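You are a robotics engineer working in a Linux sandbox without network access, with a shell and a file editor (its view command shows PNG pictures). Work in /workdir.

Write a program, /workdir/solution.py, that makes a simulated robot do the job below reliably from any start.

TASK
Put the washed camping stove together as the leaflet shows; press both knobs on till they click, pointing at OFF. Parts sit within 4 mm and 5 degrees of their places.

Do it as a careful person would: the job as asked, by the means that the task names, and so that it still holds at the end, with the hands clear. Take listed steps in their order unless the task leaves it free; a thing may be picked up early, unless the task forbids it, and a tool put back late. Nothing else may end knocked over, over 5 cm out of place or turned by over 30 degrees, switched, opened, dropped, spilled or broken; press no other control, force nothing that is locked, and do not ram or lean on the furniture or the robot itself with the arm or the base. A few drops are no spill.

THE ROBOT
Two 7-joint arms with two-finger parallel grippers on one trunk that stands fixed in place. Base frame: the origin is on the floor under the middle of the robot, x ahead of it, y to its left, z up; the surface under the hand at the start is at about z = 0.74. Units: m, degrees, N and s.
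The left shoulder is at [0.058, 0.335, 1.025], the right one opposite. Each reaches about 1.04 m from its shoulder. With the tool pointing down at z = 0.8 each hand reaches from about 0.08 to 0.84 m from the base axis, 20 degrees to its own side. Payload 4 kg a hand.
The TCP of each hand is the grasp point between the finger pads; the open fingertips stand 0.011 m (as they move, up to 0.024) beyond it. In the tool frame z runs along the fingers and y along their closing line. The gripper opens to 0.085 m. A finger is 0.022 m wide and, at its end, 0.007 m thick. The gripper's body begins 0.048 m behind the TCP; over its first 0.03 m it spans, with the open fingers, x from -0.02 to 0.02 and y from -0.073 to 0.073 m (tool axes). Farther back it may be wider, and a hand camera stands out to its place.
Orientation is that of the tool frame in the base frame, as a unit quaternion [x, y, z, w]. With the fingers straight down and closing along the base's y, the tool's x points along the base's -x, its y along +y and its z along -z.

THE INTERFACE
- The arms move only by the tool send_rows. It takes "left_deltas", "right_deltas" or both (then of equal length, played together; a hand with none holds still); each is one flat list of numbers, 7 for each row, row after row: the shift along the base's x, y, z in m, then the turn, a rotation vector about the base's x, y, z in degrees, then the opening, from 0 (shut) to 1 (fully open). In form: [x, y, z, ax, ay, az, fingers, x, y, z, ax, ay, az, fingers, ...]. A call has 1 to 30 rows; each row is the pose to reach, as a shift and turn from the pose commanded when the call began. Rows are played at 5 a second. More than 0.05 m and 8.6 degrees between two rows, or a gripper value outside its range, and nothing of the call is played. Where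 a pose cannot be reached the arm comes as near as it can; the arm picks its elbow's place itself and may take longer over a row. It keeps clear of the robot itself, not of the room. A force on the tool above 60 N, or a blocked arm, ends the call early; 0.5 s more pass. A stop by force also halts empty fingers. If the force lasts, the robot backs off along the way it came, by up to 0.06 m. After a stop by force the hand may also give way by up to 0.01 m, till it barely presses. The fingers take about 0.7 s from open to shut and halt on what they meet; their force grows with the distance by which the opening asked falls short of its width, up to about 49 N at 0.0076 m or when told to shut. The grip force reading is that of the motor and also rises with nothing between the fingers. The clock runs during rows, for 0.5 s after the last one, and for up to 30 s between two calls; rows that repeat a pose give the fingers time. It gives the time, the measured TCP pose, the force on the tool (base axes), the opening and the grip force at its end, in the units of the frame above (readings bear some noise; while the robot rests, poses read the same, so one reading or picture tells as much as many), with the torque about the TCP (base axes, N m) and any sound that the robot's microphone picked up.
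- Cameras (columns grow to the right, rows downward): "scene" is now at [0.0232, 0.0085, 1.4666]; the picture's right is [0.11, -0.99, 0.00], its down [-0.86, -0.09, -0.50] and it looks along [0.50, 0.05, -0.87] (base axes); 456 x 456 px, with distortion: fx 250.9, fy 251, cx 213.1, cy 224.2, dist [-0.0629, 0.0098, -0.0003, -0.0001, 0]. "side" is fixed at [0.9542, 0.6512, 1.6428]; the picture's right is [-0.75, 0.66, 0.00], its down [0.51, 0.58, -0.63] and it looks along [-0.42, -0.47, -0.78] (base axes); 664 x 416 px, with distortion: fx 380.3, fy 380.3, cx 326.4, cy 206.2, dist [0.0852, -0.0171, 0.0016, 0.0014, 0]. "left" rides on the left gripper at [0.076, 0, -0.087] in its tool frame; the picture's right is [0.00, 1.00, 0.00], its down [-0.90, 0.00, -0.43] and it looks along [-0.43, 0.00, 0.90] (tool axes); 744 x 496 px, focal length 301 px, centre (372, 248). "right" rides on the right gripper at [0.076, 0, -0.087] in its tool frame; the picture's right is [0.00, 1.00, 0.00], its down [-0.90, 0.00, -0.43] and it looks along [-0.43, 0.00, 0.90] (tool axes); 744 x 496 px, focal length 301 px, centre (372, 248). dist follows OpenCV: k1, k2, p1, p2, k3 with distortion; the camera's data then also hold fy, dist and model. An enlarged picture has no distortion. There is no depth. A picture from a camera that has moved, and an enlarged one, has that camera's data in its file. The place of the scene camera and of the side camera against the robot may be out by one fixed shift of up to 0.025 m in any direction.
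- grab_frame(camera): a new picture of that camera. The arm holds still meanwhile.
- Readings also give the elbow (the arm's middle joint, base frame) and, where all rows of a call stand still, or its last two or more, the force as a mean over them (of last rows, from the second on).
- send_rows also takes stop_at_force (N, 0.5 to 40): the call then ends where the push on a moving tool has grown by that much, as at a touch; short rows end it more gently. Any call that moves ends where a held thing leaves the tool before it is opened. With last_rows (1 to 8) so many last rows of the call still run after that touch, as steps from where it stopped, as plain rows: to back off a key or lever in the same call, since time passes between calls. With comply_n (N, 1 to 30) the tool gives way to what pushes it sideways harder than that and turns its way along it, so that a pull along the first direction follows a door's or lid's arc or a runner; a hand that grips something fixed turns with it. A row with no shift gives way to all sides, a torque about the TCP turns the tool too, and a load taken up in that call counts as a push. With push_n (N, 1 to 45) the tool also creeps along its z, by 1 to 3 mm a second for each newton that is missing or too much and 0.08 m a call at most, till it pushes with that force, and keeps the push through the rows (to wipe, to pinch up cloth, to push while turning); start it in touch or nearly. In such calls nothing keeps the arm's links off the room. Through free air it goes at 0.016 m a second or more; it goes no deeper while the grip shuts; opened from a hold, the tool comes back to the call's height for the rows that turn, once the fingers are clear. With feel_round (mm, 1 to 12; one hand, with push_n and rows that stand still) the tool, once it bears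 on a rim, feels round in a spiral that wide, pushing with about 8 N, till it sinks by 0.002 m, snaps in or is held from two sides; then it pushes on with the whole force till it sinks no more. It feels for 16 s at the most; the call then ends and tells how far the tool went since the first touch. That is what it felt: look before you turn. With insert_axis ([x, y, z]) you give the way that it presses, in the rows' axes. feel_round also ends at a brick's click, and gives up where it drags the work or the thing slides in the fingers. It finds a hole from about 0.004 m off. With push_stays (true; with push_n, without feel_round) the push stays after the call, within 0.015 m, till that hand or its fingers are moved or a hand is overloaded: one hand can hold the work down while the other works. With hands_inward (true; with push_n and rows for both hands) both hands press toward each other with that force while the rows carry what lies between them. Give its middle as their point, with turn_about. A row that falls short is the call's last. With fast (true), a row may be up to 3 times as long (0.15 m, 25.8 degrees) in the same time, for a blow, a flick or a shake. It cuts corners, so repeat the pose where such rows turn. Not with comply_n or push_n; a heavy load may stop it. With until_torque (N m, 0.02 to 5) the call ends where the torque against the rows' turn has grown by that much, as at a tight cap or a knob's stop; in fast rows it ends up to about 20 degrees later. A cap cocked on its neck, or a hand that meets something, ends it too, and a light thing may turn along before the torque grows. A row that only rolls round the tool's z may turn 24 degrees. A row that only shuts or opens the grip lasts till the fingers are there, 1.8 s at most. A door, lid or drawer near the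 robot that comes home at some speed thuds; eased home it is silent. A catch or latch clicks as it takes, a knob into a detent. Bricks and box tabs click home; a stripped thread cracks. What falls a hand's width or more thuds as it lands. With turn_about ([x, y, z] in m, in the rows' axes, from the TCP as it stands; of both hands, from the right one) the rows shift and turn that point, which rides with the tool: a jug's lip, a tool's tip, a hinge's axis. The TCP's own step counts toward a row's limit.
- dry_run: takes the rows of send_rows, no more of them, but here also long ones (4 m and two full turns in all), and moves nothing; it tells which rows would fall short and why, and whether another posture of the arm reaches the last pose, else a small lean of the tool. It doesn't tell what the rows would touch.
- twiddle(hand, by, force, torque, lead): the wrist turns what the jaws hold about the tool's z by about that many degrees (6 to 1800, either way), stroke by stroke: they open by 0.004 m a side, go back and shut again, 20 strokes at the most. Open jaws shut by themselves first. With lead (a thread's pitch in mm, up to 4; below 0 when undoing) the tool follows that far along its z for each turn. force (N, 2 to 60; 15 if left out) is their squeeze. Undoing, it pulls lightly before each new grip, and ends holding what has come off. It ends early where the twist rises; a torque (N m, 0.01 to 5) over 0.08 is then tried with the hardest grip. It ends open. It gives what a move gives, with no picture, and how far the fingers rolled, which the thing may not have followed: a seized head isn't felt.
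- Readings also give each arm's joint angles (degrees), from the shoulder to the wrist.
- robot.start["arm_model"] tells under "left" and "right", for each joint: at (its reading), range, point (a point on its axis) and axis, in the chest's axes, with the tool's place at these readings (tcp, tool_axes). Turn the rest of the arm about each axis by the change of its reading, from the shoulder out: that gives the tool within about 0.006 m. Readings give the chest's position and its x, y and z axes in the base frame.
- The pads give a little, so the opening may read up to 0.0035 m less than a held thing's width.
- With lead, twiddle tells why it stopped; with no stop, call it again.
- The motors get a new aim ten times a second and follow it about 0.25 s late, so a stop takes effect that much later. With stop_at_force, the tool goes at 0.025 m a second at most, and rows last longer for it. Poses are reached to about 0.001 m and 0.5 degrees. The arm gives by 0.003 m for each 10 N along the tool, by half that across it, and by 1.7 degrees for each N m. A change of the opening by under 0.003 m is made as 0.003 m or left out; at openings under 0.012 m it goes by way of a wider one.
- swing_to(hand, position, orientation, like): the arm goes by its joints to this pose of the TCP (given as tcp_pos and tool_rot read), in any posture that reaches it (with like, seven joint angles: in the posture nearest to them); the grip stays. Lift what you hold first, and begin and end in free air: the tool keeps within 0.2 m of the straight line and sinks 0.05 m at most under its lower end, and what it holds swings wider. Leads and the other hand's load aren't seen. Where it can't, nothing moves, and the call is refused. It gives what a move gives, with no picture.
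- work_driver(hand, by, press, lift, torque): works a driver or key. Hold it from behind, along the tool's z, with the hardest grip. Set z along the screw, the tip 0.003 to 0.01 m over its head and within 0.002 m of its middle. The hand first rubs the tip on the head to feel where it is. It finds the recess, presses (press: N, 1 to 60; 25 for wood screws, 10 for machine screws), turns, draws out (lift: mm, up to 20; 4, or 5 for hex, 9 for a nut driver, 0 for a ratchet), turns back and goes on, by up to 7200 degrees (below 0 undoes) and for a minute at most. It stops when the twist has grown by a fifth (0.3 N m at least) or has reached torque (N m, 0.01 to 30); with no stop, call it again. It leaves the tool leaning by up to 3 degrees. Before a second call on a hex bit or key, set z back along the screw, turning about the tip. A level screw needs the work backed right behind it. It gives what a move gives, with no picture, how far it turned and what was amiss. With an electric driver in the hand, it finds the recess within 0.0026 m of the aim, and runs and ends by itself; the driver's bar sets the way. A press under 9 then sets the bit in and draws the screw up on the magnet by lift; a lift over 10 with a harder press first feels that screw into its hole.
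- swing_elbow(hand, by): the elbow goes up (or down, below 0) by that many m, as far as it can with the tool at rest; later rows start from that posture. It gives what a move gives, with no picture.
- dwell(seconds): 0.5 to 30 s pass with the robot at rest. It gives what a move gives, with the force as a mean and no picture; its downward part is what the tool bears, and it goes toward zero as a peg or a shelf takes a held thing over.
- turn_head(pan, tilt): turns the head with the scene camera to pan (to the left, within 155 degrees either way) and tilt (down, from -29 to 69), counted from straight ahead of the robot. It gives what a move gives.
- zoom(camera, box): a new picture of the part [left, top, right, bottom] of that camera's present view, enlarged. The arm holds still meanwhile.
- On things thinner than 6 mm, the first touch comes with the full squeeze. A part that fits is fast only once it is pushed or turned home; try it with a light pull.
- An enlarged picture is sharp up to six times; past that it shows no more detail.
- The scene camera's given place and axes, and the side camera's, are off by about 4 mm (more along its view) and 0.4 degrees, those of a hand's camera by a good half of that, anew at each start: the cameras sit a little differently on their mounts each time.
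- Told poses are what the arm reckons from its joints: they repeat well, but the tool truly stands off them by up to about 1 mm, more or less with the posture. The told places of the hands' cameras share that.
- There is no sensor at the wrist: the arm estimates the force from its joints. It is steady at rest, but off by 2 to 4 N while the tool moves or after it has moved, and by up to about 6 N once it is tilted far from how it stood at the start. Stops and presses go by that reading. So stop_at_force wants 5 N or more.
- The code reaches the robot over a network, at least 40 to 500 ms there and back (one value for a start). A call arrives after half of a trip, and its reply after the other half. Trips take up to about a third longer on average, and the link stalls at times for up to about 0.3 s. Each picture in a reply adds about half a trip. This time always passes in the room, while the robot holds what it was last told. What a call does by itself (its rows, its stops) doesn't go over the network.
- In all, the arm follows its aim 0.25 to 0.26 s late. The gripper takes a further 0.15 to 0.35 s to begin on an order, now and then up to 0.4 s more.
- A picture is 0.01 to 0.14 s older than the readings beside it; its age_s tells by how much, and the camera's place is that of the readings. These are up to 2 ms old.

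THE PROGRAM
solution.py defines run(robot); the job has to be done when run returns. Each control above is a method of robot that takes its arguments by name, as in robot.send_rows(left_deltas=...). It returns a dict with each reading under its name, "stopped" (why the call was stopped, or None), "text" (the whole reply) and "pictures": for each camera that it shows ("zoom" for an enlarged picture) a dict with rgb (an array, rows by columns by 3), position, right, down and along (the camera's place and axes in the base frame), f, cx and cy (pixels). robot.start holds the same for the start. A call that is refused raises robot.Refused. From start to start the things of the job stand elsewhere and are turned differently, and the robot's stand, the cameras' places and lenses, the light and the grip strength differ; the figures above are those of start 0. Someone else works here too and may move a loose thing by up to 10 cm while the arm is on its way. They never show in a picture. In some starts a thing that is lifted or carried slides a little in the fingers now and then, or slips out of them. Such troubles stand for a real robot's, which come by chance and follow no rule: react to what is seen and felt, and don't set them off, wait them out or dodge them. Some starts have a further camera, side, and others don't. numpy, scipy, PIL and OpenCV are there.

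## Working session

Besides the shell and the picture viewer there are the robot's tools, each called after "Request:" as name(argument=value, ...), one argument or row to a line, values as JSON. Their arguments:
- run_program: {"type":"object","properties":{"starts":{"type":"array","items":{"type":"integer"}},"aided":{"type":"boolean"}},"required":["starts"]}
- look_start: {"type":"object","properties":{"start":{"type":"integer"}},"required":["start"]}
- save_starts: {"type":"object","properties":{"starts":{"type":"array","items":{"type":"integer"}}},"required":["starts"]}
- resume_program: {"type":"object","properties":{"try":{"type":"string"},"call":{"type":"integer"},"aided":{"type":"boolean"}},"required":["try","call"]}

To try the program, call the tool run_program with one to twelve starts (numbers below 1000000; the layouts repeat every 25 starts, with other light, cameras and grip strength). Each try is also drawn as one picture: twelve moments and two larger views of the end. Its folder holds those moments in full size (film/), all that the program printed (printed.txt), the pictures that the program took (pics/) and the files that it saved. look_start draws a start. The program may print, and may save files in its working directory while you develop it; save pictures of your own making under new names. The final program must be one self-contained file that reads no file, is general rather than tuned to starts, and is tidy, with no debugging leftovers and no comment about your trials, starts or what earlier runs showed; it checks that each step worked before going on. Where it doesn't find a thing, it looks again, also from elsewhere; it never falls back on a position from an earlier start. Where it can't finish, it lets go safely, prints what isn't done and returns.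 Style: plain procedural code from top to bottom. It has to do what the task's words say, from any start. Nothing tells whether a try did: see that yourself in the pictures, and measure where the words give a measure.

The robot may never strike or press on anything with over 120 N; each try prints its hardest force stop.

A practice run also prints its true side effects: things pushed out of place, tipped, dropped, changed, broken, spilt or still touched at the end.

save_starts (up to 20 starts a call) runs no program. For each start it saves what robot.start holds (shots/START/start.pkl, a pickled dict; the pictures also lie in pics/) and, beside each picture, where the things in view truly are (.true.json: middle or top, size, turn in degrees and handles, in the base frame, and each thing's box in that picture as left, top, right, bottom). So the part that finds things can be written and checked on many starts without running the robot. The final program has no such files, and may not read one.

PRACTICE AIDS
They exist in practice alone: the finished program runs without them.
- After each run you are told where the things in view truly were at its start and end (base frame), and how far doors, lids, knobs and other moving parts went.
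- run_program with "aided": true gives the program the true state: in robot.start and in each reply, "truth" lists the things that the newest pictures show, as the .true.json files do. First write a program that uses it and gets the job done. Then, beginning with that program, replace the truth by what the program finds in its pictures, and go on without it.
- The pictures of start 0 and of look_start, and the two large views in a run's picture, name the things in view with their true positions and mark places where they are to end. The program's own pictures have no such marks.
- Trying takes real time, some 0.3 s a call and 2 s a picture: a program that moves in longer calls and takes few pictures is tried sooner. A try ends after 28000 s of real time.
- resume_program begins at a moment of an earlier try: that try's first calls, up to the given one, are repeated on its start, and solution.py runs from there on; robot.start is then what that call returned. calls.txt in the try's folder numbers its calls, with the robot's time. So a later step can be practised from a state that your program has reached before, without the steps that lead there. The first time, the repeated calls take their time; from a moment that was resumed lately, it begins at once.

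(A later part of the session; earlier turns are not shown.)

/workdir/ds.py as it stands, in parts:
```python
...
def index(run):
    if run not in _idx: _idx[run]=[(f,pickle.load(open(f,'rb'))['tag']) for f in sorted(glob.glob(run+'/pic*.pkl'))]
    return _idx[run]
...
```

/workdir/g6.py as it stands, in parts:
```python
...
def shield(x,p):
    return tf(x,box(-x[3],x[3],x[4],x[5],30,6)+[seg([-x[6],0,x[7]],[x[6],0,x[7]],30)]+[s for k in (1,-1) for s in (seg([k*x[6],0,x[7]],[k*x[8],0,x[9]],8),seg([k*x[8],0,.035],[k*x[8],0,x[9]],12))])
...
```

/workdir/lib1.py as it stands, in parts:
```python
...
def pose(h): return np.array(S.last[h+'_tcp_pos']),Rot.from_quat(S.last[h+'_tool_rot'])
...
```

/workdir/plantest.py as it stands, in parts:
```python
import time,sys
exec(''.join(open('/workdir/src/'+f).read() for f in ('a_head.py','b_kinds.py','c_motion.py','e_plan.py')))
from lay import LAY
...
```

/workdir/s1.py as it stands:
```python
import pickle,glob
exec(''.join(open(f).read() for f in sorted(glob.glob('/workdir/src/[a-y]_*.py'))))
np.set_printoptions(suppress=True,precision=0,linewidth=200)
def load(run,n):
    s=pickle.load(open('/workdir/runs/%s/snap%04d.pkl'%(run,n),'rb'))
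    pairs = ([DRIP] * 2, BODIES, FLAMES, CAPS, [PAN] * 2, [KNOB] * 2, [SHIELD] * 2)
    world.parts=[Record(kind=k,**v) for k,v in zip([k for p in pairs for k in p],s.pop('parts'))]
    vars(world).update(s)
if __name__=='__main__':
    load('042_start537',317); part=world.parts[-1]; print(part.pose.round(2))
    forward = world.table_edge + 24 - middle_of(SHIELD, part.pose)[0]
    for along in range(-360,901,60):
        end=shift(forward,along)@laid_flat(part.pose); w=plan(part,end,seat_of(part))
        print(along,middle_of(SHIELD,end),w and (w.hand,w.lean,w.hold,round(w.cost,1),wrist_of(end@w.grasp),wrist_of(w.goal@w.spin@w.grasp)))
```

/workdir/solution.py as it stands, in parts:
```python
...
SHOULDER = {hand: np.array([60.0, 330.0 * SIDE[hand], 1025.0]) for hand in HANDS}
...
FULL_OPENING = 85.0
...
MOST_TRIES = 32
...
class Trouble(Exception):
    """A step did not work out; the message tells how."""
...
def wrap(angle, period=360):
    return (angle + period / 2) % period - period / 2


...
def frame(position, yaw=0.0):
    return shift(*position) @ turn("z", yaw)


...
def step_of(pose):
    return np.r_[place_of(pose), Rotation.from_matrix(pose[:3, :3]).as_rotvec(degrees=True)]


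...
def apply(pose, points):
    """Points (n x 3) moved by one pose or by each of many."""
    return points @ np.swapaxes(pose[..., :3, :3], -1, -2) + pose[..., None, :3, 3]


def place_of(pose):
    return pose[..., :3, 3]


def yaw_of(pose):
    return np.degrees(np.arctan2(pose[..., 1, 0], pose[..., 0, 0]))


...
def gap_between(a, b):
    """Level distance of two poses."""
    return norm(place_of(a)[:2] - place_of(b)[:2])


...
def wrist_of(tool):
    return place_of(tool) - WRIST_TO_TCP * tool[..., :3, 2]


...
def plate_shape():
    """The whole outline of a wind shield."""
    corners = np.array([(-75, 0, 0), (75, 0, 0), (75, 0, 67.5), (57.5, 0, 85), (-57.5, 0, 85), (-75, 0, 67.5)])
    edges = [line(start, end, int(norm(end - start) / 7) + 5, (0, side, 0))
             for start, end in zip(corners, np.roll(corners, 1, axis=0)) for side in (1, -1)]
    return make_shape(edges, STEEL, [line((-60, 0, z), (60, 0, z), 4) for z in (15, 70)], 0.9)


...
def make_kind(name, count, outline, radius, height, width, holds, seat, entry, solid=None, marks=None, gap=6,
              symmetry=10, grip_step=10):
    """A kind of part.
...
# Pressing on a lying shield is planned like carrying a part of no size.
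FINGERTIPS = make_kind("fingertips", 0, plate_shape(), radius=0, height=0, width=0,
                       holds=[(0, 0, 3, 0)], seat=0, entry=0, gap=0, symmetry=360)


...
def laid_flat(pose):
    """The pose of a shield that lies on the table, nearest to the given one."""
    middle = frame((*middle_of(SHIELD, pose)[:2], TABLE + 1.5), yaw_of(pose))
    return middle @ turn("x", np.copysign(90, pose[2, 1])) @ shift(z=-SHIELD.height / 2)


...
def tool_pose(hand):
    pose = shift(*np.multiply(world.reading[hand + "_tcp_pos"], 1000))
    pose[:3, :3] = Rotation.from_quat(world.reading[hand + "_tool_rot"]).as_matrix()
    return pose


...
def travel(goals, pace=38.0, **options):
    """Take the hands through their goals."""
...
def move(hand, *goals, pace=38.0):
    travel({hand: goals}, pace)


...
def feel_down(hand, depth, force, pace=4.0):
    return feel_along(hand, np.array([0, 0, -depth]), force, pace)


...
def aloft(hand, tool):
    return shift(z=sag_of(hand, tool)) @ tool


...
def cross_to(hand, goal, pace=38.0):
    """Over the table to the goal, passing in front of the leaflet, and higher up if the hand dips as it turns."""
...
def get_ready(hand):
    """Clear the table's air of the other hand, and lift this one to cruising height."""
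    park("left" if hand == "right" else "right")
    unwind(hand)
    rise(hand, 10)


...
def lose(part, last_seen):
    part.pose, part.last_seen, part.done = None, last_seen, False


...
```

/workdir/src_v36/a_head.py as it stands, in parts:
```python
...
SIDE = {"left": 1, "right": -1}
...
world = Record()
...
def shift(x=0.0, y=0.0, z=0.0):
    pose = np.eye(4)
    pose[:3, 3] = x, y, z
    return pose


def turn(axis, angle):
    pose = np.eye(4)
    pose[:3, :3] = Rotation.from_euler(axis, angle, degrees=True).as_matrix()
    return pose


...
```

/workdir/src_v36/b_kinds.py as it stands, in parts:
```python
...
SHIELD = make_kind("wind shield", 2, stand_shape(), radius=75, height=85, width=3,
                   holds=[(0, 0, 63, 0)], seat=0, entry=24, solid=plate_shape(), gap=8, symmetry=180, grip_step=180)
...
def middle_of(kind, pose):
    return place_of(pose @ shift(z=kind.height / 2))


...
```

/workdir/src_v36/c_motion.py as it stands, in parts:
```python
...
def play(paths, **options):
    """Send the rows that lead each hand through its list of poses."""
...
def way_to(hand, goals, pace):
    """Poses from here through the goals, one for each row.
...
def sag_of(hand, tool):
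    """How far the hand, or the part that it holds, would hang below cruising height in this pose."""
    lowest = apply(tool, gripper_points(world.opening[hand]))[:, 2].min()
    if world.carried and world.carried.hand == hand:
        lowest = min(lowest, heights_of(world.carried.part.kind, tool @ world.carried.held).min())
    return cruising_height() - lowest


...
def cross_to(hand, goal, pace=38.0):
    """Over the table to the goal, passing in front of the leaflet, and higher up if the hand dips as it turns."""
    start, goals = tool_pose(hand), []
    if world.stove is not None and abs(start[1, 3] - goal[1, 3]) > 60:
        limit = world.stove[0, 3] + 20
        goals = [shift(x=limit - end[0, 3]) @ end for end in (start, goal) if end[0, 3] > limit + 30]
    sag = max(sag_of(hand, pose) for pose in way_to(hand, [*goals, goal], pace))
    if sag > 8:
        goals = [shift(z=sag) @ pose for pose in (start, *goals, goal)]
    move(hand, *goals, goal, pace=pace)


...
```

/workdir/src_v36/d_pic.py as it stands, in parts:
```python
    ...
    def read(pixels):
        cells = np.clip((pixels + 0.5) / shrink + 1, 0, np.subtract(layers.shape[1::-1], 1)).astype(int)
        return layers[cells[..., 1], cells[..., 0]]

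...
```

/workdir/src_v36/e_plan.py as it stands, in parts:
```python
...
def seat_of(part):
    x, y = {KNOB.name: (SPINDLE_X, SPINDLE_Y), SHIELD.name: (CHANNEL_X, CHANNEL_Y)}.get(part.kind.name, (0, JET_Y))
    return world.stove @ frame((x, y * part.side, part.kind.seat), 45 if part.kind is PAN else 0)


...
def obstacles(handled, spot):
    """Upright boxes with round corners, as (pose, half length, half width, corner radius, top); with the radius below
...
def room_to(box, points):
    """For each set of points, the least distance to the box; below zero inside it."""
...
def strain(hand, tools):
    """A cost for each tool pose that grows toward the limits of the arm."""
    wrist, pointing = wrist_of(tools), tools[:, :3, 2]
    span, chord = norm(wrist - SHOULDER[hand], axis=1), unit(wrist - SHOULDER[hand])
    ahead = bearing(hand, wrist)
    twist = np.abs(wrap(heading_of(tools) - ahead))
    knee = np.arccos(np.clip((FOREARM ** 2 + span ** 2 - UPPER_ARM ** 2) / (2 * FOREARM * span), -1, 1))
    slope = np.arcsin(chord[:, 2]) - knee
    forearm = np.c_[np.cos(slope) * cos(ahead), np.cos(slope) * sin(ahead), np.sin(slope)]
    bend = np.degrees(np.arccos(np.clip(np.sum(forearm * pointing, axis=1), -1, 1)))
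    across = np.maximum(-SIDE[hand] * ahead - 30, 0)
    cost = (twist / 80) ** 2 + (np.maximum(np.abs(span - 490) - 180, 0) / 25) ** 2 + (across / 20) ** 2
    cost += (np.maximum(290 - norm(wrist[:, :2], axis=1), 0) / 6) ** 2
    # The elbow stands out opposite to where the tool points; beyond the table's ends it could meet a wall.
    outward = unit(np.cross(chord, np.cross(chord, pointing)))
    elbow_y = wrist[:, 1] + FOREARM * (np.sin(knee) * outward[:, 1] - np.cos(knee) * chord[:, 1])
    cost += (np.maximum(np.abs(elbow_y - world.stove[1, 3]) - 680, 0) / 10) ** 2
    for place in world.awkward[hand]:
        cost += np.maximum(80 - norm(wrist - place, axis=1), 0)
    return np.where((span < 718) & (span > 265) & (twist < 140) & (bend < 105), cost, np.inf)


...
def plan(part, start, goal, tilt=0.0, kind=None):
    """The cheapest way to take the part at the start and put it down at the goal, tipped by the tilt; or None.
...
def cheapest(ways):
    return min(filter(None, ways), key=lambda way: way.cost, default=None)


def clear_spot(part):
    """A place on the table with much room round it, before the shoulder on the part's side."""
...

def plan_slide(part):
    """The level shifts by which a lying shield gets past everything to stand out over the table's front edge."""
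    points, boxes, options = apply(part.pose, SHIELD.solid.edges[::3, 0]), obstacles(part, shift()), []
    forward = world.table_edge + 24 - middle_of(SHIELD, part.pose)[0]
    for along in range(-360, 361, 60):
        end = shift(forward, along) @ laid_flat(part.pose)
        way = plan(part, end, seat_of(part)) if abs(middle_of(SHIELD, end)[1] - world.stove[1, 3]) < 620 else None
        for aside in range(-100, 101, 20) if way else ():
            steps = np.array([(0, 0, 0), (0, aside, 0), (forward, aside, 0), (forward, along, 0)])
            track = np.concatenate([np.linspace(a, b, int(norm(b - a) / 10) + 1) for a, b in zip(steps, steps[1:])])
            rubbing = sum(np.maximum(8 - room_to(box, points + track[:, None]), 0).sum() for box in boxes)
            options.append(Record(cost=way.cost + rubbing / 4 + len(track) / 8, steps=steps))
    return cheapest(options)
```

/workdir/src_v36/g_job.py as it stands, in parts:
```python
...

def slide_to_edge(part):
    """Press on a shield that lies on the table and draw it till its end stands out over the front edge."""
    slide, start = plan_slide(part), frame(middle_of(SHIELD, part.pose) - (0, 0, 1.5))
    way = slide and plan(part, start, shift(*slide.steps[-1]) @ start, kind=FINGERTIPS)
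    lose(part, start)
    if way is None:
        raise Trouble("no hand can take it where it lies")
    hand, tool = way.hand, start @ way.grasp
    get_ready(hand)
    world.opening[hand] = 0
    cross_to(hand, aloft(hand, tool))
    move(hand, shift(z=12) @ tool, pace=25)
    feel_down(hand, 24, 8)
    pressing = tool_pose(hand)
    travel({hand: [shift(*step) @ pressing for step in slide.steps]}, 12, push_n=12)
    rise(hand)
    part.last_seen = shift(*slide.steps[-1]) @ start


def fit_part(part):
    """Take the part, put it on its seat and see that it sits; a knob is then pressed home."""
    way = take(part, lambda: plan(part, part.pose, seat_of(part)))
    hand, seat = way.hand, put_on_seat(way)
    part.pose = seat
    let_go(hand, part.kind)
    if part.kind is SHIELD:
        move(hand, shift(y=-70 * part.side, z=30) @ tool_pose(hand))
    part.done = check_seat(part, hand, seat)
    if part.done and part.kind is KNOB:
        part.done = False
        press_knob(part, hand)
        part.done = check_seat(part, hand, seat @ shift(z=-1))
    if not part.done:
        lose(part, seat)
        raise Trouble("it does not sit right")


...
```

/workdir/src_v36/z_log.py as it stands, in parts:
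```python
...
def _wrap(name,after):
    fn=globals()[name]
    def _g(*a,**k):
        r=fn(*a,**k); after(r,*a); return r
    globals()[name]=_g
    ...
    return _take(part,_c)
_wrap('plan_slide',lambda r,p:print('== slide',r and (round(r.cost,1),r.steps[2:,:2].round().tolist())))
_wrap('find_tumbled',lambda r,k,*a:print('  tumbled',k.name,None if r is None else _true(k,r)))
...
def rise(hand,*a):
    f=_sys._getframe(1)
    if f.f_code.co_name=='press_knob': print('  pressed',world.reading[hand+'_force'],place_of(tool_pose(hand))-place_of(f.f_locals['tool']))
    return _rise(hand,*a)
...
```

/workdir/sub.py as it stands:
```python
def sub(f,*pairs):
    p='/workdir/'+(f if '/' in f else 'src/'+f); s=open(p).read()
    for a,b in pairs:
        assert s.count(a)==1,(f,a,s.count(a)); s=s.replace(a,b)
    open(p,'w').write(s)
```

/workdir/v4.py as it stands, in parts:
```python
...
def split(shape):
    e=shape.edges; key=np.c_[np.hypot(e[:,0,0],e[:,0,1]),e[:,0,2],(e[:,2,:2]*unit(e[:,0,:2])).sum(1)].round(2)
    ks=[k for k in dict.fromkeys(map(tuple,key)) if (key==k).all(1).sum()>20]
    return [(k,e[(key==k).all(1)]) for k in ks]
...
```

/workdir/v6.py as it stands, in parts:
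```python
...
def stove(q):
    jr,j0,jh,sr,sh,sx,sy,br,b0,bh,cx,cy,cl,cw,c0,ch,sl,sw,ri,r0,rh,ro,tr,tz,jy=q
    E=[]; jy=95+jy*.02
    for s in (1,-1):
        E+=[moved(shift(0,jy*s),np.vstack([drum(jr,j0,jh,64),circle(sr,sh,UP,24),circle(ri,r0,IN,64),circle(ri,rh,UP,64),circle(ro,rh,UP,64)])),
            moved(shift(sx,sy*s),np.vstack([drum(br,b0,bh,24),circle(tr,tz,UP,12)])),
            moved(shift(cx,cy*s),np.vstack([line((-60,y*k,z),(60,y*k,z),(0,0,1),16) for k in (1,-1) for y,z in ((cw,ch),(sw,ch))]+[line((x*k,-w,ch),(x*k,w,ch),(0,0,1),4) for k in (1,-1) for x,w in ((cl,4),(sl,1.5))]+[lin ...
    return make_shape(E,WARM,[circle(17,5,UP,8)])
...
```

```bash
cd /workdir; python3 - <<'E'
from sub import sub
sub('e_plan.py',('''    cost += (np.maximum(290 - norm(wrist[:, :2], axis=1), 0) / 6) ** 2
''','''    # The wrist keeps away from the trunk, and the forearm does not go round it.
    cost += (np.maximum(290 - np.hypot(wrist[:, 0], np.maximum(SIDE[hand] * wrist[:, 1], 0)), 0) / 6) ** 2
'''))
E
cat > s2.py <<'E'
exec(open('/workdir/s1.py').read().split("if __name__")[0])
import time
load('042_start537',317); part=world.parts[-1]; base=part.pose; S=world.stove.copy(); E=world.table_edge
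for dx in (0,100):
  world.stove=shift(dx)@S; world.table_edge=E+dx
  for p in world.parts:
      if p is not part and dx: p.pose=shift(dx)@p.pose
  for yaw in range(-180,180,15):
    out=[]
    for y in range(-540,541,60):
        m=middle_of(SHIELD,base); end=shift(world.table_edge+24,y+world.stove[1,3],m[2])@turn('z',yaw)@shift(*-m)@base
        w=plan(part,end,seat_of(part)); out.append('%s%2.0f'%(w.hand[0],w.cost) if w else ' . ')
    print(dx,'%4d'%yaw,' '.join(out))
E
time python3 s2.py
```

```text
0 -180 r35 r32 r31  .   .   .   .   .   .   .   .   .   .   .   .   .   .   .   . 
0 -165  .   .   .   .   .   .   .   .   .   .   .   .   .   .   .   .   .   .   . 
0 -150  .   .   .   .   .   .   .   .   .   .   .   .   .   .   .   .   .   .   . 
0 -135  .   .   .   .   .   .   .   .   .   .   .   .   .   .   .   .   .   .   . 
0 -120  .   .   .   .   .   .   .   .   .   .   .   .   .   .   .   .   .   .   . 
0 -105  .   .   .   .   .   .   .   .   .   .   .   .   .   .   .   .   .   .   . 
0  -90  .   .   .   .   .   .   .   .   .   .   .   .   .   .   .   .   .   .   . 
0  -75  .   .   .   .   .   .   .   .   .   .   .   .   .   .   .   .   .   .   . 
0  -60  .   .   .   .   .   .   .   .   .   .   .   .   .   .   .   .   .   .   . 
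0  -45  .   .   .   .   .   .   .   .   .   .   .   .   .   .   .   .   .   .   . 
0  -30  .   .   .   .   .   .   .   .   .   .   .   .   .   .   .   .   .   .   . 
0  -15  .   .   .   .   .   .   .   .   .   .   .   .   .  l32 l32 l32 l33 l57  . 
0    0  .   .   .   .   .   .   .   .   .   .   .   .   .  l11 l10 l10 l10 l19 l33
0   15  .   .   .   .   .   .   .   .   .   .   .   .   .  l 7 l 5 l 5 l 5 l 8 l14
0   30  .   .   .   .   .   .   .   .   .   .   .   .   .   .  l 9 l 5 l 5 l 5 l 5
0   45  .   .   .   .   .   .   .   .   .   .   .   .   .   .   .   .  l 6 l 5 l 5
0   60  .   .   .   .   .   .   .   .   .   .   .   .   .   .   .   .   .   .  l 5
0   75  .   .   .   .   .   .   .   .   .   .   .   .   .   .   .   .   .   .   . 
0   90  .   .   .   .   .   .   .   .   .   .   .   .   .   .   .   .   .   .   . 
0  105  .   .   .   .   .   .   .   .   .   .   .   .   .   .   .   .   .   .   . 
0  120 r 2  .   .   .   .   .   .   .   .   .   .   .   .   .   .   .   .   .   . 
0  135 r 3 r 8  .   .   .   .   .   .   .   .   .   .   .   .   .   .   .   .   . 
0  150 r 6 r 7 r24  .   .   .   .   .   .   .   .   .   .   .   .   .   .   .   . 
0  165 r15 r12 r23  .   .   .   .   .   .   .   .   .   .   .   .   .   .   .   . 
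100 -180  .   .   .   .   .   .   .   .   .   .   .  l35 r 9 r10 r11 l11 l12 r12 r17
100 -165  .   .   .   .   .   .   .   .   .   .   .  l40 l39 r38 l33 l24 l27 r41 r44
100 -150  .   .   .   .   .   .   .   .   .   .   .   .   .   .   .   .   .   .   . 
100 -135  .   .   .   .   .   .   .   .   .   .   .   .   .   .   .   .   .   .   . 
100 -120  .   .   .   .   .   .   .   .   .   .   .   .   .   .   .   .   .   .   . 
100 -105  .   .   .   .   .   .   .   .   .   .   .   .   .   .   .   .   .   .   . 
100  -90  .   .   .   .   .   .   .   .   .   .   .   .   .   .   .   .   .   .   . 
100  -75  .   .   .   .   .   .   .   .   .   .   .   .   .   .   .   .   .   .   . 
100  -60  .   .   .   .   .   .   .   .   .   .   .   .   .   .   .   .   .   .   . 
100  -45  .   .   .   .   .   .   .   .   .   .   .   .   .   .   .   .   .   .   . 
100  -30  .   .   .   .   .   .   .   .   .   .   .   .   .   .   .   .   .   .   . 
100  -15 r31 r30 r31 r32 r32 r33  .   .   .   .   .  l35 l35 l34 l33 l32 l33 l43 l56
100    0 l17 r 9 r 9 r12 l13 r14 r45  .   .   .   .   .  l14 l13 l12 l11 l11 l13 l24
100   15  .  r 4 r 4 r 9 r10 r11 r45  .   .   .   .   .   .  l14 l10 l10 l10 l10 l10
100   30  .  r 4 r 3 r 7 r10 r11 r43  .   .   .   .   .   .   .   .  l11 l 9 l 9 l10
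100   45  .   .   .   .   .   .   .   .   .   .   .   .   .   .   .   .   .  l10 l 9
100   60  .   .   .   .   .   .   .   .   .   .   .   .   .   .   .   .   .   .   . 
100   75  .   .   .   .   .   .   .   .   .   .   .   .   .   .   .   .   .   .   . 
100   90  .   .   .   .   .   .   .   .   .   .   .   .   .   .   .   .   .   .   . 
100  105  .   .   .   .   .   .   .   .   .   .   .   .   .   .   .   .   .   .   . 
100  120  .   .   .   .   .   .   .   .   .   .   .   .   .   .   .   .   .   .   . 
100  135 r51  .   .   .   .   .   .   .   .   .   .   .   .   .   .   .   .   .   . 
100  150 r48  .   .   .   .   .   .   .   .   .   .   .  r30 r32 r33 r34 r34 r36  . 
100  165 r57  .   .   .   .   .   .   .   .   .   .   .  r 4 r 7 r 7 r 8 r 8 r 9  . 
real	3m13.021s
user	3m12.802s
sys	0m0.028s
```

```bash
cd /workdir; for r in runs/034_*; do echo $r $(grep -e '-- call.*shield (left)' $r/log.txt | head -1) $(grep -m1 '^stove' $r/log.txt | cut -c12-45); done; grep -h -B1 -A3 STOPPED runs/034_*/log.txt | grep -e STOPPED | cut -c1-200
```

```text
runs/034_start200 -- call 318 wind shield (left) (array([673.6, 50.3, 798. ]), np.
runs/034_start201 -- call 303 wind shield (left) (array([774.4, 99.5, 798. ]), np.
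runs/034_start202 -- call 310 wind shield (left) (array([673.9, -0.5, 798. ]), np.
runs/034_start203 -- call 308 wind shield (left) (array([ 723.3, -100.8, 798. ]),
runs/034_start204 -- call 305 wind shield (left) (array([675. , -0.2, 798. ]), np.
runs/034_start205 -- call 376 wind shield (left) (array([624.5, -50.6, 798. ]), np.
runs/034_start206 -- call 271 wind shield (left) (array([673.2, -0.1, 798. ]), np.
runs/034_start207 -- call 301 wind shield (left) (array([ 673.3, -100.5, 798. ]),
runs/034_start208 -- call 277 wind shield (left) (array([722.7, 49.2, 798. ]), np.
runs/034_start209 -- call 327 wind shield (left) (array([ 673.7, -100.5, 798. ]),
runs/034_start210 -- call 300 wind shield (left) (array([723.5, -49.8, 798. ]), np.
runs/034_start211 -- call 291 wind shield (left) (array([722.5, -0.3, 798. ]), np.
   STOPPED stopped in row 5 (left hand): the held thing left the tool; the commanded pose is now the measured one 45.1 [('left', array([541., 307., 866.]))]
   STOPPED stopped in row 8 (right hand): the held thing left the tool; the commanded pose is now the measured one 246.1 [('right', array([ 638., -219.,  891.]))]
   STOPPED stopped in row 5 (left hand): the held thing left the tool; the commanded pose is now the measured one 308.1 [('left', array([746., 279., 907.]))]
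   STOPPED stopped in row 6 (right hand): the held thing left the tool; the commanded pose is now the measured one 367.6 [('right', array([410., -19., 908.]))]
   STOPPED stopped in row 8 (right hand): the held thing left the tool; the commanded pose is now the measured one 568.0 [('right', array([453., -68., 907.]))]
   STOPPED stopped in row 5 (left hand): the held thing left the tool; the commanded pose is now the measured one 307.8 [('left', array([649., 178., 891.]))]
   STOPPED stopped in row 5 (right hand): the held thing left the tool; the commanded pose is now the measured one 267.6 [('right', array([ 547., -504.,  866.]))]
```

```bash
cd /workdir; python3 - <<'E'
from sub import sub
s=open('src/e_plan.py').read()
i=s.index('def plan_slide(part):')
j=s.index('    return cheapest(options)\n',i)+len('    return cheapest(options)\n')
s=s[:i]+'''def plan_overhang(part):
    """Where at the table's front edge, and turned by how much, a hand can best take a lying shield."""
    middle, options = middle_of(SHIELD, part.pose), []
    upward = np.degrees(np.arctan2(part.pose[1, 2], part.pose[0, 2]))
    for angle in (0, wrap(110 - upward), wrap(-110 - upward)):
        for y in world.stove[1, 3] + np.arange(-540, 541, 60):
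            place = np.array([world.table_edge + 24, y, middle[2]])
            way = plan(part, frame(place, angle) @ shift(*-middle) @ laid_flat(part.pose), seat_of(part))
            if way:
                toil = abs(y - middle[1]) / 100 + abs(angle) / 20 + (4 if angle else 0)
                options.append(Record(cost=way.cost + toil, place=place, angle=angle))
    return cheapest(options)


def plan_slide(part, place):
    """The level shifts by which a lying shield gets past everything to the place, or a good stretch toward it."""
    points, boxes, options = apply(part.pose, SHIELD.solid.edges[::3, 0]), obstacles(part, shift()), []
    forward, along, _ = np.clip(place - middle_of(SHIELD, part.pose), -450, 450)
    for aside in (*range(-100, 101, 20), along):
        steps = np.array([(0, 0, 0), (0, aside, 0), (forward, aside, 0), (forward, along, 0)])
        track = np.concatenate([np.linspace(a, b, int(norm(b - a) / 10) + 1) for a, b in zip(steps, steps[1:])])
        rubbing = sum(np.maximum(8 - room_to(box, points + track[:, None]), 0).sum() for box in boxes)
        options.append(Record(cost=2 * rubbing + len(track), steps=steps[1:]))
    return cheapest(options).steps
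'''+s[j:]
open('src/e_plan.py','w').write(s)
s=open('src/g_job.py').read()
i=s.index('def slide_to_edge(part):'); j=s.index('def fit_part(part):')
s=s[:i]+'''def shove(part, fingers, start, poses):
    """Press the fingertips on a lying shield and lead it from the start through the poses."""
    way = plan(part, start, poses[-1], kind=fingers)
    if way is None:
        raise Trouble("no hand can move it where it lies")
    hand, tool = way.hand, start @ way.grasp
    get_ready(hand)
    world.opening[hand] = fingers.width
    cross_to(hand, aloft(hand, tool))
    move(hand, shift(z=12) @ tool, pace=25)
    feel_down(hand, 24, 8)
    pressing = inv(start) @ tool_pose(hand)
    travel({hand: [pose @ pressing for pose in poses]}, 12, push_n=14)
    part.last_seen = poses[-1]
    rise(hand)


def work_to_edge(part):
    """One step toward having the end of a lying shield stand out over the table's edge: a slide or a turn."""
    goal, spot = plan_overhang(part), clear_spot(part)
    start = frame(middle_of(SHIELD, part.pose) - (0, 0, 1.5), yaw_of(part.pose) + 90)
    room = min(room_to(box, place_of(start)[None]) for box in obstacles(part, shift()))
    free = (room > 90 and start[0, 3] > world.table_edge + 65) or gap_between(start, frame(spot)) < 25
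    steps = plan_slide(part, goal.place if goal and not goal.angle else spot)
    lose(part, start)
    if goal and goal.angle and free:
        shove(part, SPREAD_TIPS, start, [start @ turn("z", np.clip(1.1 * goal.angle, -75, 75))])
    else:
        shove(part, SHUT_TIPS, start, [shift(*step) @ start for step in steps])


'''+s[j:]
s=s.replace('        slide_to_edge(part)','        work_to_edge(part)')
open('src/g_job.py','w').write(s)
import glob
f=[f for f in glob.glob('src/*.py') if 'FINGERTIPS = ' in open(f).read()][0]; print(f)
sub(f,('''FINGERTIPS = make_kind("fingertips", 0, plate_shape(), radius=0, height=0, width=0,
                       holds=[(0, 0, 3, 0)], seat=0, entry=0, gap=0, symmetry=360)
''','''SHUT_TIPS = make_kind("shut fingertips", 0, plate_shape(), radius=0, height=0, width=0,
                      holds=[(0, 0, 3, 0)], seat=0, entry=0, gap=0, symmetry=360)
SPREAD_TIPS = make_kind("spread fingertips", 0, plate_shape(), radius=0, height=0, width=FULL_OPENING,
                        holds=[(0, 0, 3, 0)], seat=0, entry=0, gap=0, symmetry=360, grip_step=180)
'''))
sub('z_log.py',("_wrap('plan_slide',lambda r,p:print('== slide',r and (round(r.cost,1),r.steps[2:,:2].round().tolist())))",
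"_wrap('plan_overhang',lambda r,p:print('== overhang from',middle_of(SHIELD,p.pose).round(),'top %.0f'%np.degrees(np.arctan2(p.pose[1,2],p.pose[0,2])),r and (round(float(r.cost),1),r.place.round(),round(r.angle))))\n_wrap('shove',lambda r,p,f,s,ps:print('  shoved',f.name,[step_of(inv(frame(place_of(s)))@q)[:2].round().tolist() for q in ps],round(wrap(yaw_of(ps[-1])-yaw_of(s)))))"))
E
cat > dev/autosnap.py <<'E'


import glob as _gl,re as _re
_set_up=set_up
def set_up(robot):
    robot.start=dict(robot.start); z=_pk.load(open('/workdir/shots/0/start.pkl','rb')); robot.start['pictures']=z['pictures']
    robot.start.setdefault('arm_model',z['arm_model'])
    _set_up(robot); best=[]
    for f in [f for p in _SNAPS for f in _gl.glob('/workdir/runs/%s/snap*.pkl'%p)]:
        n=int(f[-8:-4]); L=open(_os.path.dirname(f)+'/calls.txt').read().split('\n')
        t=[float(l.split()[1]) for l in L if l.split()[:1]==[str(n)]]
        if t: best.append((abs(t[0]-robot.start['clock']),f,n))
    d,f,n=min(best); print('SNAP',f,round(d,2))
    s=_pk.load(open(f,'rb')); _calls[0]=n
    for p,v in zip(world.parts,s.pop('parts')): vars(p).update(v)
    vars(world).update(s); _sv[0]=True
_sv=[False]; _survey=survey
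def survey():
    if _sv[0]: _sv[0]=False; return
    _survey()
E
cat > sdrop.sh <<'E'
#!/bin/sh
cd /workdir; ./drop.sh "$1" "$2"; cat dev/autosnap.py >> solution.py; echo "_SNAPS=('034_*','041_*'); MOST_TRIES=${3:-24}" >> solution.py; python3 -m py_compile solution.py
E
chmod +x sdrop.sh; ./res.sh 040_start537 308; grep -n "FINGERTIPS\|slide_to_edge" solution.py
```

```text
src/b_kinds.py
```

Request:
resume_program(
  try="040_start537",
  call=308,
  aided=true,
)

```text
start 537: the program ran to its end; ended at 1201 s after 294 calls; force stops 0; side effects: none; picture: runs/045_start537/film.png
truly, at the start (base frame, m): drip ring middle [0.531, 0.355, 0.747], turned -95.0 degrees; large burner body middle [0.412, 0.317, 0.75], turned -47.0 degrees; large flame ring middle [0.495, -0.115, 0.748], turned 176.0 degrees; large burner cap middle [0.529, 0.562, 0.747], turned -180.0 degrees; pan support middle [0.695, 0.35, 0.768], turned -110.0 degrees; wind shield middle [0.701, 0.474, 0.786], turned -91.0 degrees; drip ring middle [0.494, -0.243, 0.747], turned -163.0 degrees; small burner body middle [0.448, 0.039, 0.75], turned -103.0 degrees; small flame ring middle [0.416, -0.104, 0.748], turned -86.0 degrees; small burner cap middle [0.58, -0.41, 0.747], turned -98.0 degrees; pan support middle [0.695, -0.25, 0.768], turned -70.0 degrees; wind shield middle [0.711, -0.401, 0.786], turned -89.0 degrees; stove knob middle [0.455, 0.19, 0.75], turned -147.0 degrees; stove knob middle [0.439, 0.119, 0.75], turned 162.0 degrees; camping stove middle [0.658, 0.05, 0.781], turned -90.0 degrees; shield stand middle [0.701, 0.474, 0.755], turned -91.0 degrees
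truly, at the end (base frame, m): drip ring middle [0.673, 0.145, 0.805], turned -114.0 degrees; large burner body middle [0.675, 0.145, 0.813], turned -64.0 degrees; large flame ring middle [0.675, 0.144, 0.825], turned 175.0 degrees; large burner cap middle [0.674, 0.143, 0.835], turned 130.0 degrees; pan support middle [0.674, 0.144, 0.826], turned 180.0 degrees; wind shield middle [0.664, 0.236, 0.84], turned -90.0 degrees; drip ring middle [0.675, -0.045, 0.805], turned -133.0 degrees; small burner body middle [0.674, -0.045, 0.813], turned -133.0 degrees; small flame ring middle [0.675, -0.044, 0.825], turned -96.0 degrees; small burner cap middle [0.675, -0.044, 0.835], turned -68.0 degrees; pan support middle [0.676, -0.044, 0.826], turned 0.0 degrees; wind shield middle [0.489, 0.393, 0.741], turned -111.0 degrees; stove knob middle [0.57, 0.082, 0.811], turned -90.0 degrees; stove knob middle [0.57, 0.018, 0.811], turned -90.0 degrees
Not done: wind shield (right)
JOINTS [-116.   -12.   -88.7    6.7  -65.7  -12.6  -93.4] [ 64.8  90.4  67.5 145.2  55.1 112.9 111.8]
END t=1201 cpu=147
```

```bash
cd /workdir; cp solution_v36.py solution.py; cat runs/045_start537/log.txt
```

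```text
-- call 308 wind shield (right)
found #002 ws [ 712. -403.]
  tumbled wind shield err [ 1.1 -0.5 -0.7] yaw 0.9 tilt 91.7/90
  confirm #004 q0.92 stray [ -14. -318.  -57.] err [ 0.9 -0.3  0.5] yaw 0.2 tilt 90.0/90
-- call 317 wind shield (right)
== overhang from [ 661. -226.  742.] top 88 (15.9, array([415., 349., 742.]), 0)
  down in shove True [-0.5  0.2  0.5] F [-1.7, -1.2, 1.2]
  shoved shut fingertips [[0.0, 0.0], [-246.0, 0.0], [-246.0, 450.0]] 0
-- call 326 wind shield (right)
found #007 ws MISSING
  tumbled wind shield err [-1.2 -0.9 -0.8] yaw 80.8 tilt 87.5/90
  confirm #009 q0.86 stray [-259.  135.  -57.] err [0.7 0.1 0.5] yaw 80.2 tilt 90.0/90
-- call 338 wind shield (right)
== overhang from [416. 226. 742.] top 88 (11.3, array([415., 349., 742.]), 0)
  down in shove True [-0.   0.2 -0.3] F [-1.4, 1.0, 1.6]
  shoved shut fingertips [[0.0, 0.0], [-1.0, 0.0], [-1.0, 123.0]] 0
-- call 345 wind shield (right)
   SWING left [-22.3, 6.8, 20.8, 99.0, -2.4, 74.6, 8.6] -> [-43.8, 7.1, -3.7, 98.3, 0.6, 74.6, 4.9]
found #012 ws MISSING
  tumbled wind shield err [-1.5 -0.8  1.1] yaw 79.8 tilt 87.6/90
  confirm #014 q0.90 stray [-261.  257.  -57.] err [0.3 0.4 0.5] yaw 80.4 tilt 90.0/90
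-- call 358 wind shield (right)
== wind shield (right) t=620 ('left', 'lean 35', 'cost 10.1') TILT 90 goal 0
  low #014 q0.90 err [0.3 0.4 0.5] yaw 80.4 tilt 90.0/90
   SHORT ['left hand out of reach, approached as far as the arm can: row 18 (row 18: joint 4 at its end (1 is at the shoulder); short by 0.014 m and 2.0 degrees)'] [('left', [-93.1, 58.3, -87.1, 144.8, -56.5, 12.9, 49.8], array([ 382.,  230., 1016.]))]
The wind shield (right): the left arm fell short of its goal
   SHORT ['left hand out of reach, approached as far as the arm can: row 10 (row 10: joint 4, 6 at its end (1 is at the shoulder); short by 0.004 m and 1.0 degrees)'] [('left', [33.3, 71.5, -46.7, 6.7, 7.1, 112.9, 52.4], array([ 473., -174.,  996.]))]
The wind shield (right): the left arm fell short of its goal
-- call 372 wind shield (right)
   SWING right [11.8, 9.9, 62.4, 100.0, -9.2, 75.3, 17.5] -> [-44.2, 7.2, -3.9, 98.2, 0.4, 74.6, 5.4]
found #017 ws MISSING
  tumbled wind shield err [-44.5 108.1  48.3] yaw -5.7 tilt 178.1/90
  confirm #019 q0.75 stray [-282. -163.   35.] err [-43.7 110.9  49.9] yaw -5.2 tilt 177.3/90
-- call 387 wind shield (right)
== wind shield (right) t=706 None TILT 177 goal None
The wind shield (right): no hand can take it where it lies
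-- call 387 wind shield (right)
found #022 ws MISSING
  tumbled wind shield err [ 0.9 -1.2 -0.7] yaw -14.3 tilt 88.1/90
  confirm #024 q0.88 stray [-280. -269.  -57.] err [ 0.2 -0.3  0.5] yaw -14.4 tilt 90.0/90
-- call 399 wind shield (right)
== overhang from [ 436. -227.  742.] top -9 (21.1, array([415., 409., 742.]), 119)
  down in shove True [ 0.3  0.1 -0.4] F [0.4, -2.1, 2.4]
  shoved shut fingertips [[0.0, -80.0], [75.0, -80.0], [75.0, -83.0]] 0
-- call 406 wind shield (right)
found #027 ws MISSING
  tumbled wind shield err [ 1.  -0.9 -1.5] yaw 0.5 tilt 90.3/90
  confirm #029 q0.87 stray [-204. -351.  -57.] err [ 0.6 -1.5  0.5] yaw 0.9 tilt 90.0/90
-- call 416 wind shield (right)
== overhang from [ 512. -309.  742.] top -9 (20.8, array([ 415., -431.,  742.]), -101)
  down in shove True [-0.  -1.1 -0.1] F [0.4, -0.2, 1.8]
   STOPPED stopped in row 3 (right hand): the held thing left the tool; the commanded pose is now the measured one 790.4 [('right', array([ 511., -308.,  789.]))]
The wind shield (right): stopped in row 3 (right hand): the held thing left the tool; the commanded pose is now the measured one
-- call 422 wind shield (right)
found #032 ws MISSING
  tumbled wind shield err [ 3.  -0.6 -1.7] yaw -0.5 tilt 89.8/90
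  confirm #034 q0.91 stray [-168. -313.  -57.] err [ 1.9 -0.9  0.5] yaw -0.1 tilt 90.0/90
-- call 432 wind shield (right)
== overhang from [ 517. -305.  742.] top -75 (17.5, array([ 415., -431.,  742.]), -35)
  down in shove True [-0.5 -0.6 -0.2] F [0.4, -0.8, 2.4]
  shoved spread fingertips [[0.0, 0.0]] -38
-- call 439 wind shield (right)
found #037 ws MISSING
  tumbled wind shield err [ 2.1  1.3 -1.2] yaw -0.6 tilt 85.4/90
  confirm #039 q0.87 stray [-140. -311.  -57.] err [ 1.2 -1.1  0.5] yaw -0.1 tilt 90.0/90
-- call 449 wind shield (right)
== overhang from [ 521. -302.  742.] top -107 (13.8, array([ 415., -431.,  742.]), 0)
  down in shove True [ 0.2 -0.4 -0.4] F [-0.7, -0.1, 2.0]
  shoved shut fingertips [[0.0, -100.0], [-106.0, -100.0], [-106.0, -129.0]] 0
-- call 457 wind shield (right)
   SWING right [-74.1, 10.1, -39.6, 97.1, 6.7, 75.3, -1.8] -> [-45.1, 7.3, -5.2, 98.1, 0.8, 74.8, 4.8]
found #042 ws MISSING
  tumbled wind shield err [-0.4 -0.1 -0.4] yaw 47.6 tilt 88.6/90
  confirm #044 q0.88 stray [-247. -440.  -57.] err [0.6 0.6 0.5] yaw 47.0 tilt 90.0/90
-- call 470 wind shield (right)
== wind shield (right) t=896 ('right', 'lean 40', 'cost 12.8') TILT 90 goal 0
  low #044 q0.88 err [0.6 0.6 0.5] yaw 47.0 tilt 90.0/90
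   SHORT ['right hand out of reach, approached as far as the arm can: row 12 (row 12: joint 4 at its end (1 is at the shoulder); short by 0.006 m and 1.0 degrees)'] [('right', [-103.1, 30.8, -33.6, 144.8, -65.7, 66.9, 79.7], array([ 358., -379., 1034.]))]
The wind shield (right): the right arm fell short of its goal
  down in put_on_table True [-0.2 -0.2 24.5] F [1.9, -1.5, 1.0]
  down in put_on_table True [-0.  -0.6 24.5] F [1.4, -1.0, 1.1]
  down in put_on_table True [-0.2 -0.6 24.5] F [1.6, -1.3, 0.5]
-- call 486 wind shield (right)
found #047 ws [ 719. -501.]
  tumbled wind shield err [ 1.6 -0.4 -2.7] yaw 45.5 tilt 90.7/90
  confirm #049 q0.85 stray [  53. -398.  -57.] err [ 1.3 -0.1  0.5] yaw 45.1 tilt 90.0/90
-- call 495 wind shield (right)
== overhang from [ 707. -311.  742.] top 118 (12.1, array([415., 409., 742.]), 0)
  down in shove True [-0.2 -0.7 -0.4] F [1.0, -0.9, 1.2]
  shoved shut fingertips [[0.0, 0.0], [-292.0, 0.0], [-292.0, 450.0]] 0
-- call 505 wind shield (right)
   SWING left [-52.5, 7.6, -13.6, 97.9, 1.9, 74.7, 3.4] -> [-47.3, 7.3, -7.6, 98.1, 1.1, 74.6, 4.4]
found #052 ws MISSING
  tumbled wind shield err [-1.6 -0.8 -1.4] yaw -64.8 tilt 91.2/90
  confirm #054 q0.88 stray [-238.   53.  -57.] err [ 1.5 -0.1  0.5] yaw -64.4 tilt 90.0/90
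-- call 519 wind shield (right)
== overhang from [415. 139. 742.] top 119 (7.7, array([415., 409., 742.]), 0)
  down in shove True [-0.6 -0.3 -0.4] F [-2.1, 0.4, 0.7]
  shoved shut fingertips [[0.0, 0.0], [-1.0, 0.0], [-1.0, 270.0]] 0
-- call 527 wind shield (right)
   SWING left [-41.4, 7.3, -0.7, 98.0, 0.1, 75.1, 5.4] -> [-41.2, 7.3, -0.8, 97.9, 0.2, 75.1, 5.3]
found #057 ws MISSING
  tumbled wind shield err [ 0.3 -0.8 -1.4] yaw -67.4 tilt 89.5/90
  confirm #059 q0.88 stray [-242.  325.  -57.] err [1.5 0.9 0.5] yaw -66.2 tilt 90.0/90
-- call 540 wind shield (right)
== wind shield (right) t=1061 ('left', 'lean 20', 'cost 5.0') TILT 90 goal 0
  low #059 q0.88 err [1.5 0.9 0.5] yaw -66.2 tilt 90.0/90
   SHORT ['left hand out of reach, approached as far as the arm can: row 10 (row 10: joint 4 at its end (1 is at the shoulder); short by 0.004 m and 0.0 degrees)'] [('left', [-112.2, 51.1, -62.9, 145.0, -60.2, 42.4, 67.6], array([ 359.,  335., 1027.]))]
The wind shield (right): the left arm fell short of its goal
   SHORT ['left hand out of reach, approached as far as the arm can: row 5 (row 5: joint 4 at its end (1 is at the shoulder); short by 0.008 m and 0.0 degrees)'] [('left', [-116.0, 54.3, -86.6, 144.9, -55.8, 29.8, 46.6], array([ 364.,  302., 1063.]))]
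The wind shield (right): the left arm fell short of its goal
   SHORT ['left hand out of reach, approached as far as the arm can: row 2 (row 2: joint 4 at its end (1 is at the shoulder); short by 0.012 m and 0.0 degrees)'] [('left', [-114.5, 59.4, -87.5, 145.1, -50.8, 24.8, 42.7], array([ 365.,  304., 1054.]))]
   [heard: thud, thud ('thud, thud') at 1090.7 in set_grip]
-- call 552 wind shield (right)
   SHORT ['left hand out of reach, approached as far as the arm can: row 2 (row 2: joint 4 at its end (1 is at the shoulder); short by 0.016 m and 2.0 degrees)'] [('left', [-112.7, 58.0, -88.6, 145.0, -48.7, 23.8, 39.3], array([ 364.,  294., 1048.]))]
The wind shield (right): the left arm fell short of its goal
-- call 553 wind shield (right)
   SHORT ['left hand out of reach, approached as far as the arm can: row 2 (row 2: joint 4 at its end (1 is at the shoulder); short by 0.015 m and 2.0 degrees)'] [('left', [-110.7, 56.5, -88.7, 145.2, -48.9, 22.9, 38.9], array([ 363.,  283., 1042.]))]
The wind shield (right): the left arm fell short of its goal
-- call 554 wind shield (right)
found #062 ws MISSING
  tumbled wind shield err [ 1.4 -1.2 -2.2] yaw 45.9 tilt 90.5/90
  confirm #064 q0.83 stray [-131.  105.  -57.] err [ 1.5 -0.2  0.5] yaw 44.1 tilt 90.0/90
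-- call 566 wind shield (right)
== overhang from [501. 156. 742.] top 178 (14.7, array([415., 409., 742.]), -68)
  down in shove True [-0.2 -0.5 -0. ] F [-1.6, 0.4, -0.3]
  shoved shut fingertips [[0.0, 0.0], [-10.0, 0.0], [-10.0, 233.0]] 0
-- call 574 wind shield (right)
found #067 ws MISSING
  tumbled wind shield err [ 0.5 -0.5 -2.5] yaw 44.6 tilt 89.6/90
  confirm #069 q0.90 stray [-144.  340.  -57.] err [ 0.7 -0.1  0.5] yaw 44.9 tilt 90.0/90
-- call 584 wind shield (right)
== overhang from [488. 390. 742.] top 179 (12.4, array([415., 409., 742.]), -69)
  down in shove True [-0.7 -0.1 -0.2] F [-0.4, 1.5, 0.8]
   STOPPED stopped in row 3 (left hand): the held thing left the tool; the commanded pose is now the measured one 1180.4 [('left', array([487., 390., 788.]))]
The wind shield (right): stopped in row 3 (left hand): the held thing left the tool; the commanded pose is now the measured one
-- call 590 wind shield (right)
found #072 ws MISSING
  tumbled wind shield err [ 0.  -0.7 -2. ] yaw 44.6 tilt 88.1/90
  confirm #074 q0.86 stray [-167.  306.  -57.] err [-0.1  0.7  0.5] yaw 45.3 tilt 90.0/90
Giving up on the wind shield (right).
Not done: wind shield (right)
JOINTS [-116.   -12.   -88.7    6.7  -65.7  -12.6  -93.4] [ 64.8  90.4  67.5 145.2  55.1 112.9 111.8]
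END t=1201 cpu=147
```

```bash
cd /workdir; python3 - <<'E'
from sub import sub
sub('c_motion.py',('''    """Over the table to the goal, passing in front of the leaflet, and higher up if the hand dips as it turns."""
''','''    """Over the table to the goal.

    The hand passes in front of the leaflet, the wrist in front of its shoulder, and higher up if it dips as it turns.
    """
'''),('''    sag = max(sag_of(hand, pose) for pose in way_to(hand, [*goals, goal], pace))
''','''    spans = [norm(wrist_of(pose) - SHOULDER[hand]) for pose in way_to(hand, [*goals, goal], pace)]
    if min(spans) < min(spans[0], spans[-1], 320) - 10:
        goals = [shift(x=390 - wrist_of(end)[0]) @ end for end in (start, goal) if wrist_of(end)[0] < 360]
    sag = max(sag_of(hand, pose) for pose in way_to(hand, [*goals, goal], pace))
'''))
sub('g_job.py',('''    part.last_seen = poses[-1]
    rise(hand)
''','''    part.last_seen = poses[-1]
    # Spread fingertips that leave the shield may be taken for a slip, which ends the first rise early.
    play({hand: way_to(hand, [aloft(hand, tool_pose(hand))], 25.0)})
    rise(hand)
'''))
E
./res.sh 040_start537 308; echo MOST_TRIES=12 >> solution.py
```

```text
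(no output)
```

Request:
resume_program(
  try="040_start537",
  call=308,
  aided=true,
)

```text
start 537: the program ran to its end; ended at 696 s after 85 calls; force stops 0; side effects: none; picture: runs/046_start537/film.png
truly, at the start (base frame, m): drip ring middle [0.531, 0.355, 0.747], turned -95.0 degrees; large burner body middle [0.412, 0.317, 0.75], turned -47.0 degrees; large flame ring middle [0.495, -0.115, 0.748], turned 176.0 degrees; large burner cap middle [0.529, 0.562, 0.747], turned -180.0 degrees; pan support middle [0.695, 0.35, 0.768], turned -110.0 degrees; wind shield middle [0.701, 0.474, 0.786], turned -91.0 degrees; drip ring middle [0.494, -0.243, 0.747], turned -163.0 degrees; small burner body middle [0.448, 0.039, 0.75], turned -103.0 degrees; small flame ring middle [0.416, -0.104, 0.748], turned -86.0 degrees; small burner cap middle [0.58, -0.41, 0.747], turned -98.0 degrees; pan support middle [0.695, -0.25, 0.768], turned -70.0 degrees; wind shield middle [0.711, -0.401, 0.786], turned -89.0 degrees; stove knob middle [0.455, 0.19, 0.75], turned -147.0 degrees; stove knob middle [0.439, 0.119, 0.75], turned 162.0 degrees; camping stove middle [0.658, 0.05, 0.781], turned -90.0 degrees; shield stand middle [0.701, 0.474, 0.755], turned -91.0 degrees
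truly, at the end (base frame, m): drip ring middle [0.673, 0.145, 0.805], turned -114.0 degrees; large burner body middle [0.675, 0.145, 0.813], turned -64.0 degrees; large flame ring middle [0.675, 0.144, 0.825], turned 175.0 degrees; large burner cap middle [0.674, 0.143, 0.835], turned 130.0 degrees; pan support middle [0.674, 0.144, 0.826], turned 180.0 degrees; wind shield middle [0.664, 0.236, 0.84], turned -90.0 degrees; drip ring middle [0.675, -0.045, 0.805], turned -133.0 degrees; small burner body middle [0.674, -0.045, 0.813], turned -133.0 degrees; small flame ring middle [0.675, -0.044, 0.825], turned -96.0 degrees; small burner cap middle [0.675, -0.044, 0.835], turned -68.0 degrees; pan support middle [0.676, -0.044, 0.826], turned 0.0 degrees; wind shield middle [0.664, -0.136, 0.84], turned -90.0 degrees; stove knob middle [0.57, 0.082, 0.811], turned -90.0 degrees; stove knob middle [0.57, 0.018, 0.811], turned -90.0 degrees
The stove is put together.
JOINTS [ -98.3   -7.5  -91.5   45.7 -147.4  -85.1  -31.6] [ 64.2  91.4  66.7 133.4   9.   81.6 148.8]
END t=696 cpu=35
```

```bash
cd /workdir; cp solution_v36.py solution.py; cat > sl.sh <<'E'
#!/bin/sh
for r in "$@"; do for f in /workdir/runs/$r*/log.txt; do echo "#### $f"; grep -v -e '^found' -e tumbled -e '^-- call' -e 'down in shove' -e SWING -e '  low' -e '^  hand' -e '^stove' -e 'check .* ok' $f | sed 's/; the commanded pose is now the measured one//; s/array//g; s/hand out of reach, approached as far as the arm can//; s/(1 is at the shoulder)//' | cut -c1-230; done; done
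E
chmod +x sl.sh; ./sl.sh 046
```

```text
#### /workdir/runs/046_start537/log.txt
  confirm #004 q0.92 stray [ -15. -318.  -57.] err [ 0.8 -0.2  0.5] yaw 0.3 tilt 90.0/90
== overhang from [ 661. -226.  742.] top 88 (15.9, ([415., 349., 742.]), 0)
  shoved shut fingertips [[0.0, 0.0], [-246.0, 0.0], [-246.0, 450.0]] 0
  confirm #009 q0.89 stray [-260.  134.  -57.] err [-0.1 -0.2  0.5] yaw 80.5 tilt 90.0/90
== overhang from [415. 226. 742.] top 89 (11.3, ([415., 349., 742.]), 0)
  shoved shut fingertips [[0.0, 0.0], [0.0, 0.0], [0.0, 123.0]] 0
  confirm #014 q0.89 stray [-261.  257.  -57.] err [ 0.2 -0.7  0.5] yaw 80.5 tilt 90.0/90
== wind shield (right) t=622 ('left', 'lean 35', 'cost 10.1') TILT 90 goal 0
  seat #015 q0.94 [-1.2  1.1  0.2]
  down in put_on_seat True [ 0.1 -1.  -0.5] F [-1.1, 1.1, -0.8]
The stove is put together.
JOINTS [ -98.3   -7.5  -91.5   45.7 -147.4  -85.1  -31.6] [ 64.2  91.4  66.7 133.4   9.   81.6 148.8]
END t=696 cpu=35
```

```bash
cd /workdir; ./sdrop.sh "[0,0,0,0,0,0,1]" "(70,400)" 20
```

```text
(no output)
```

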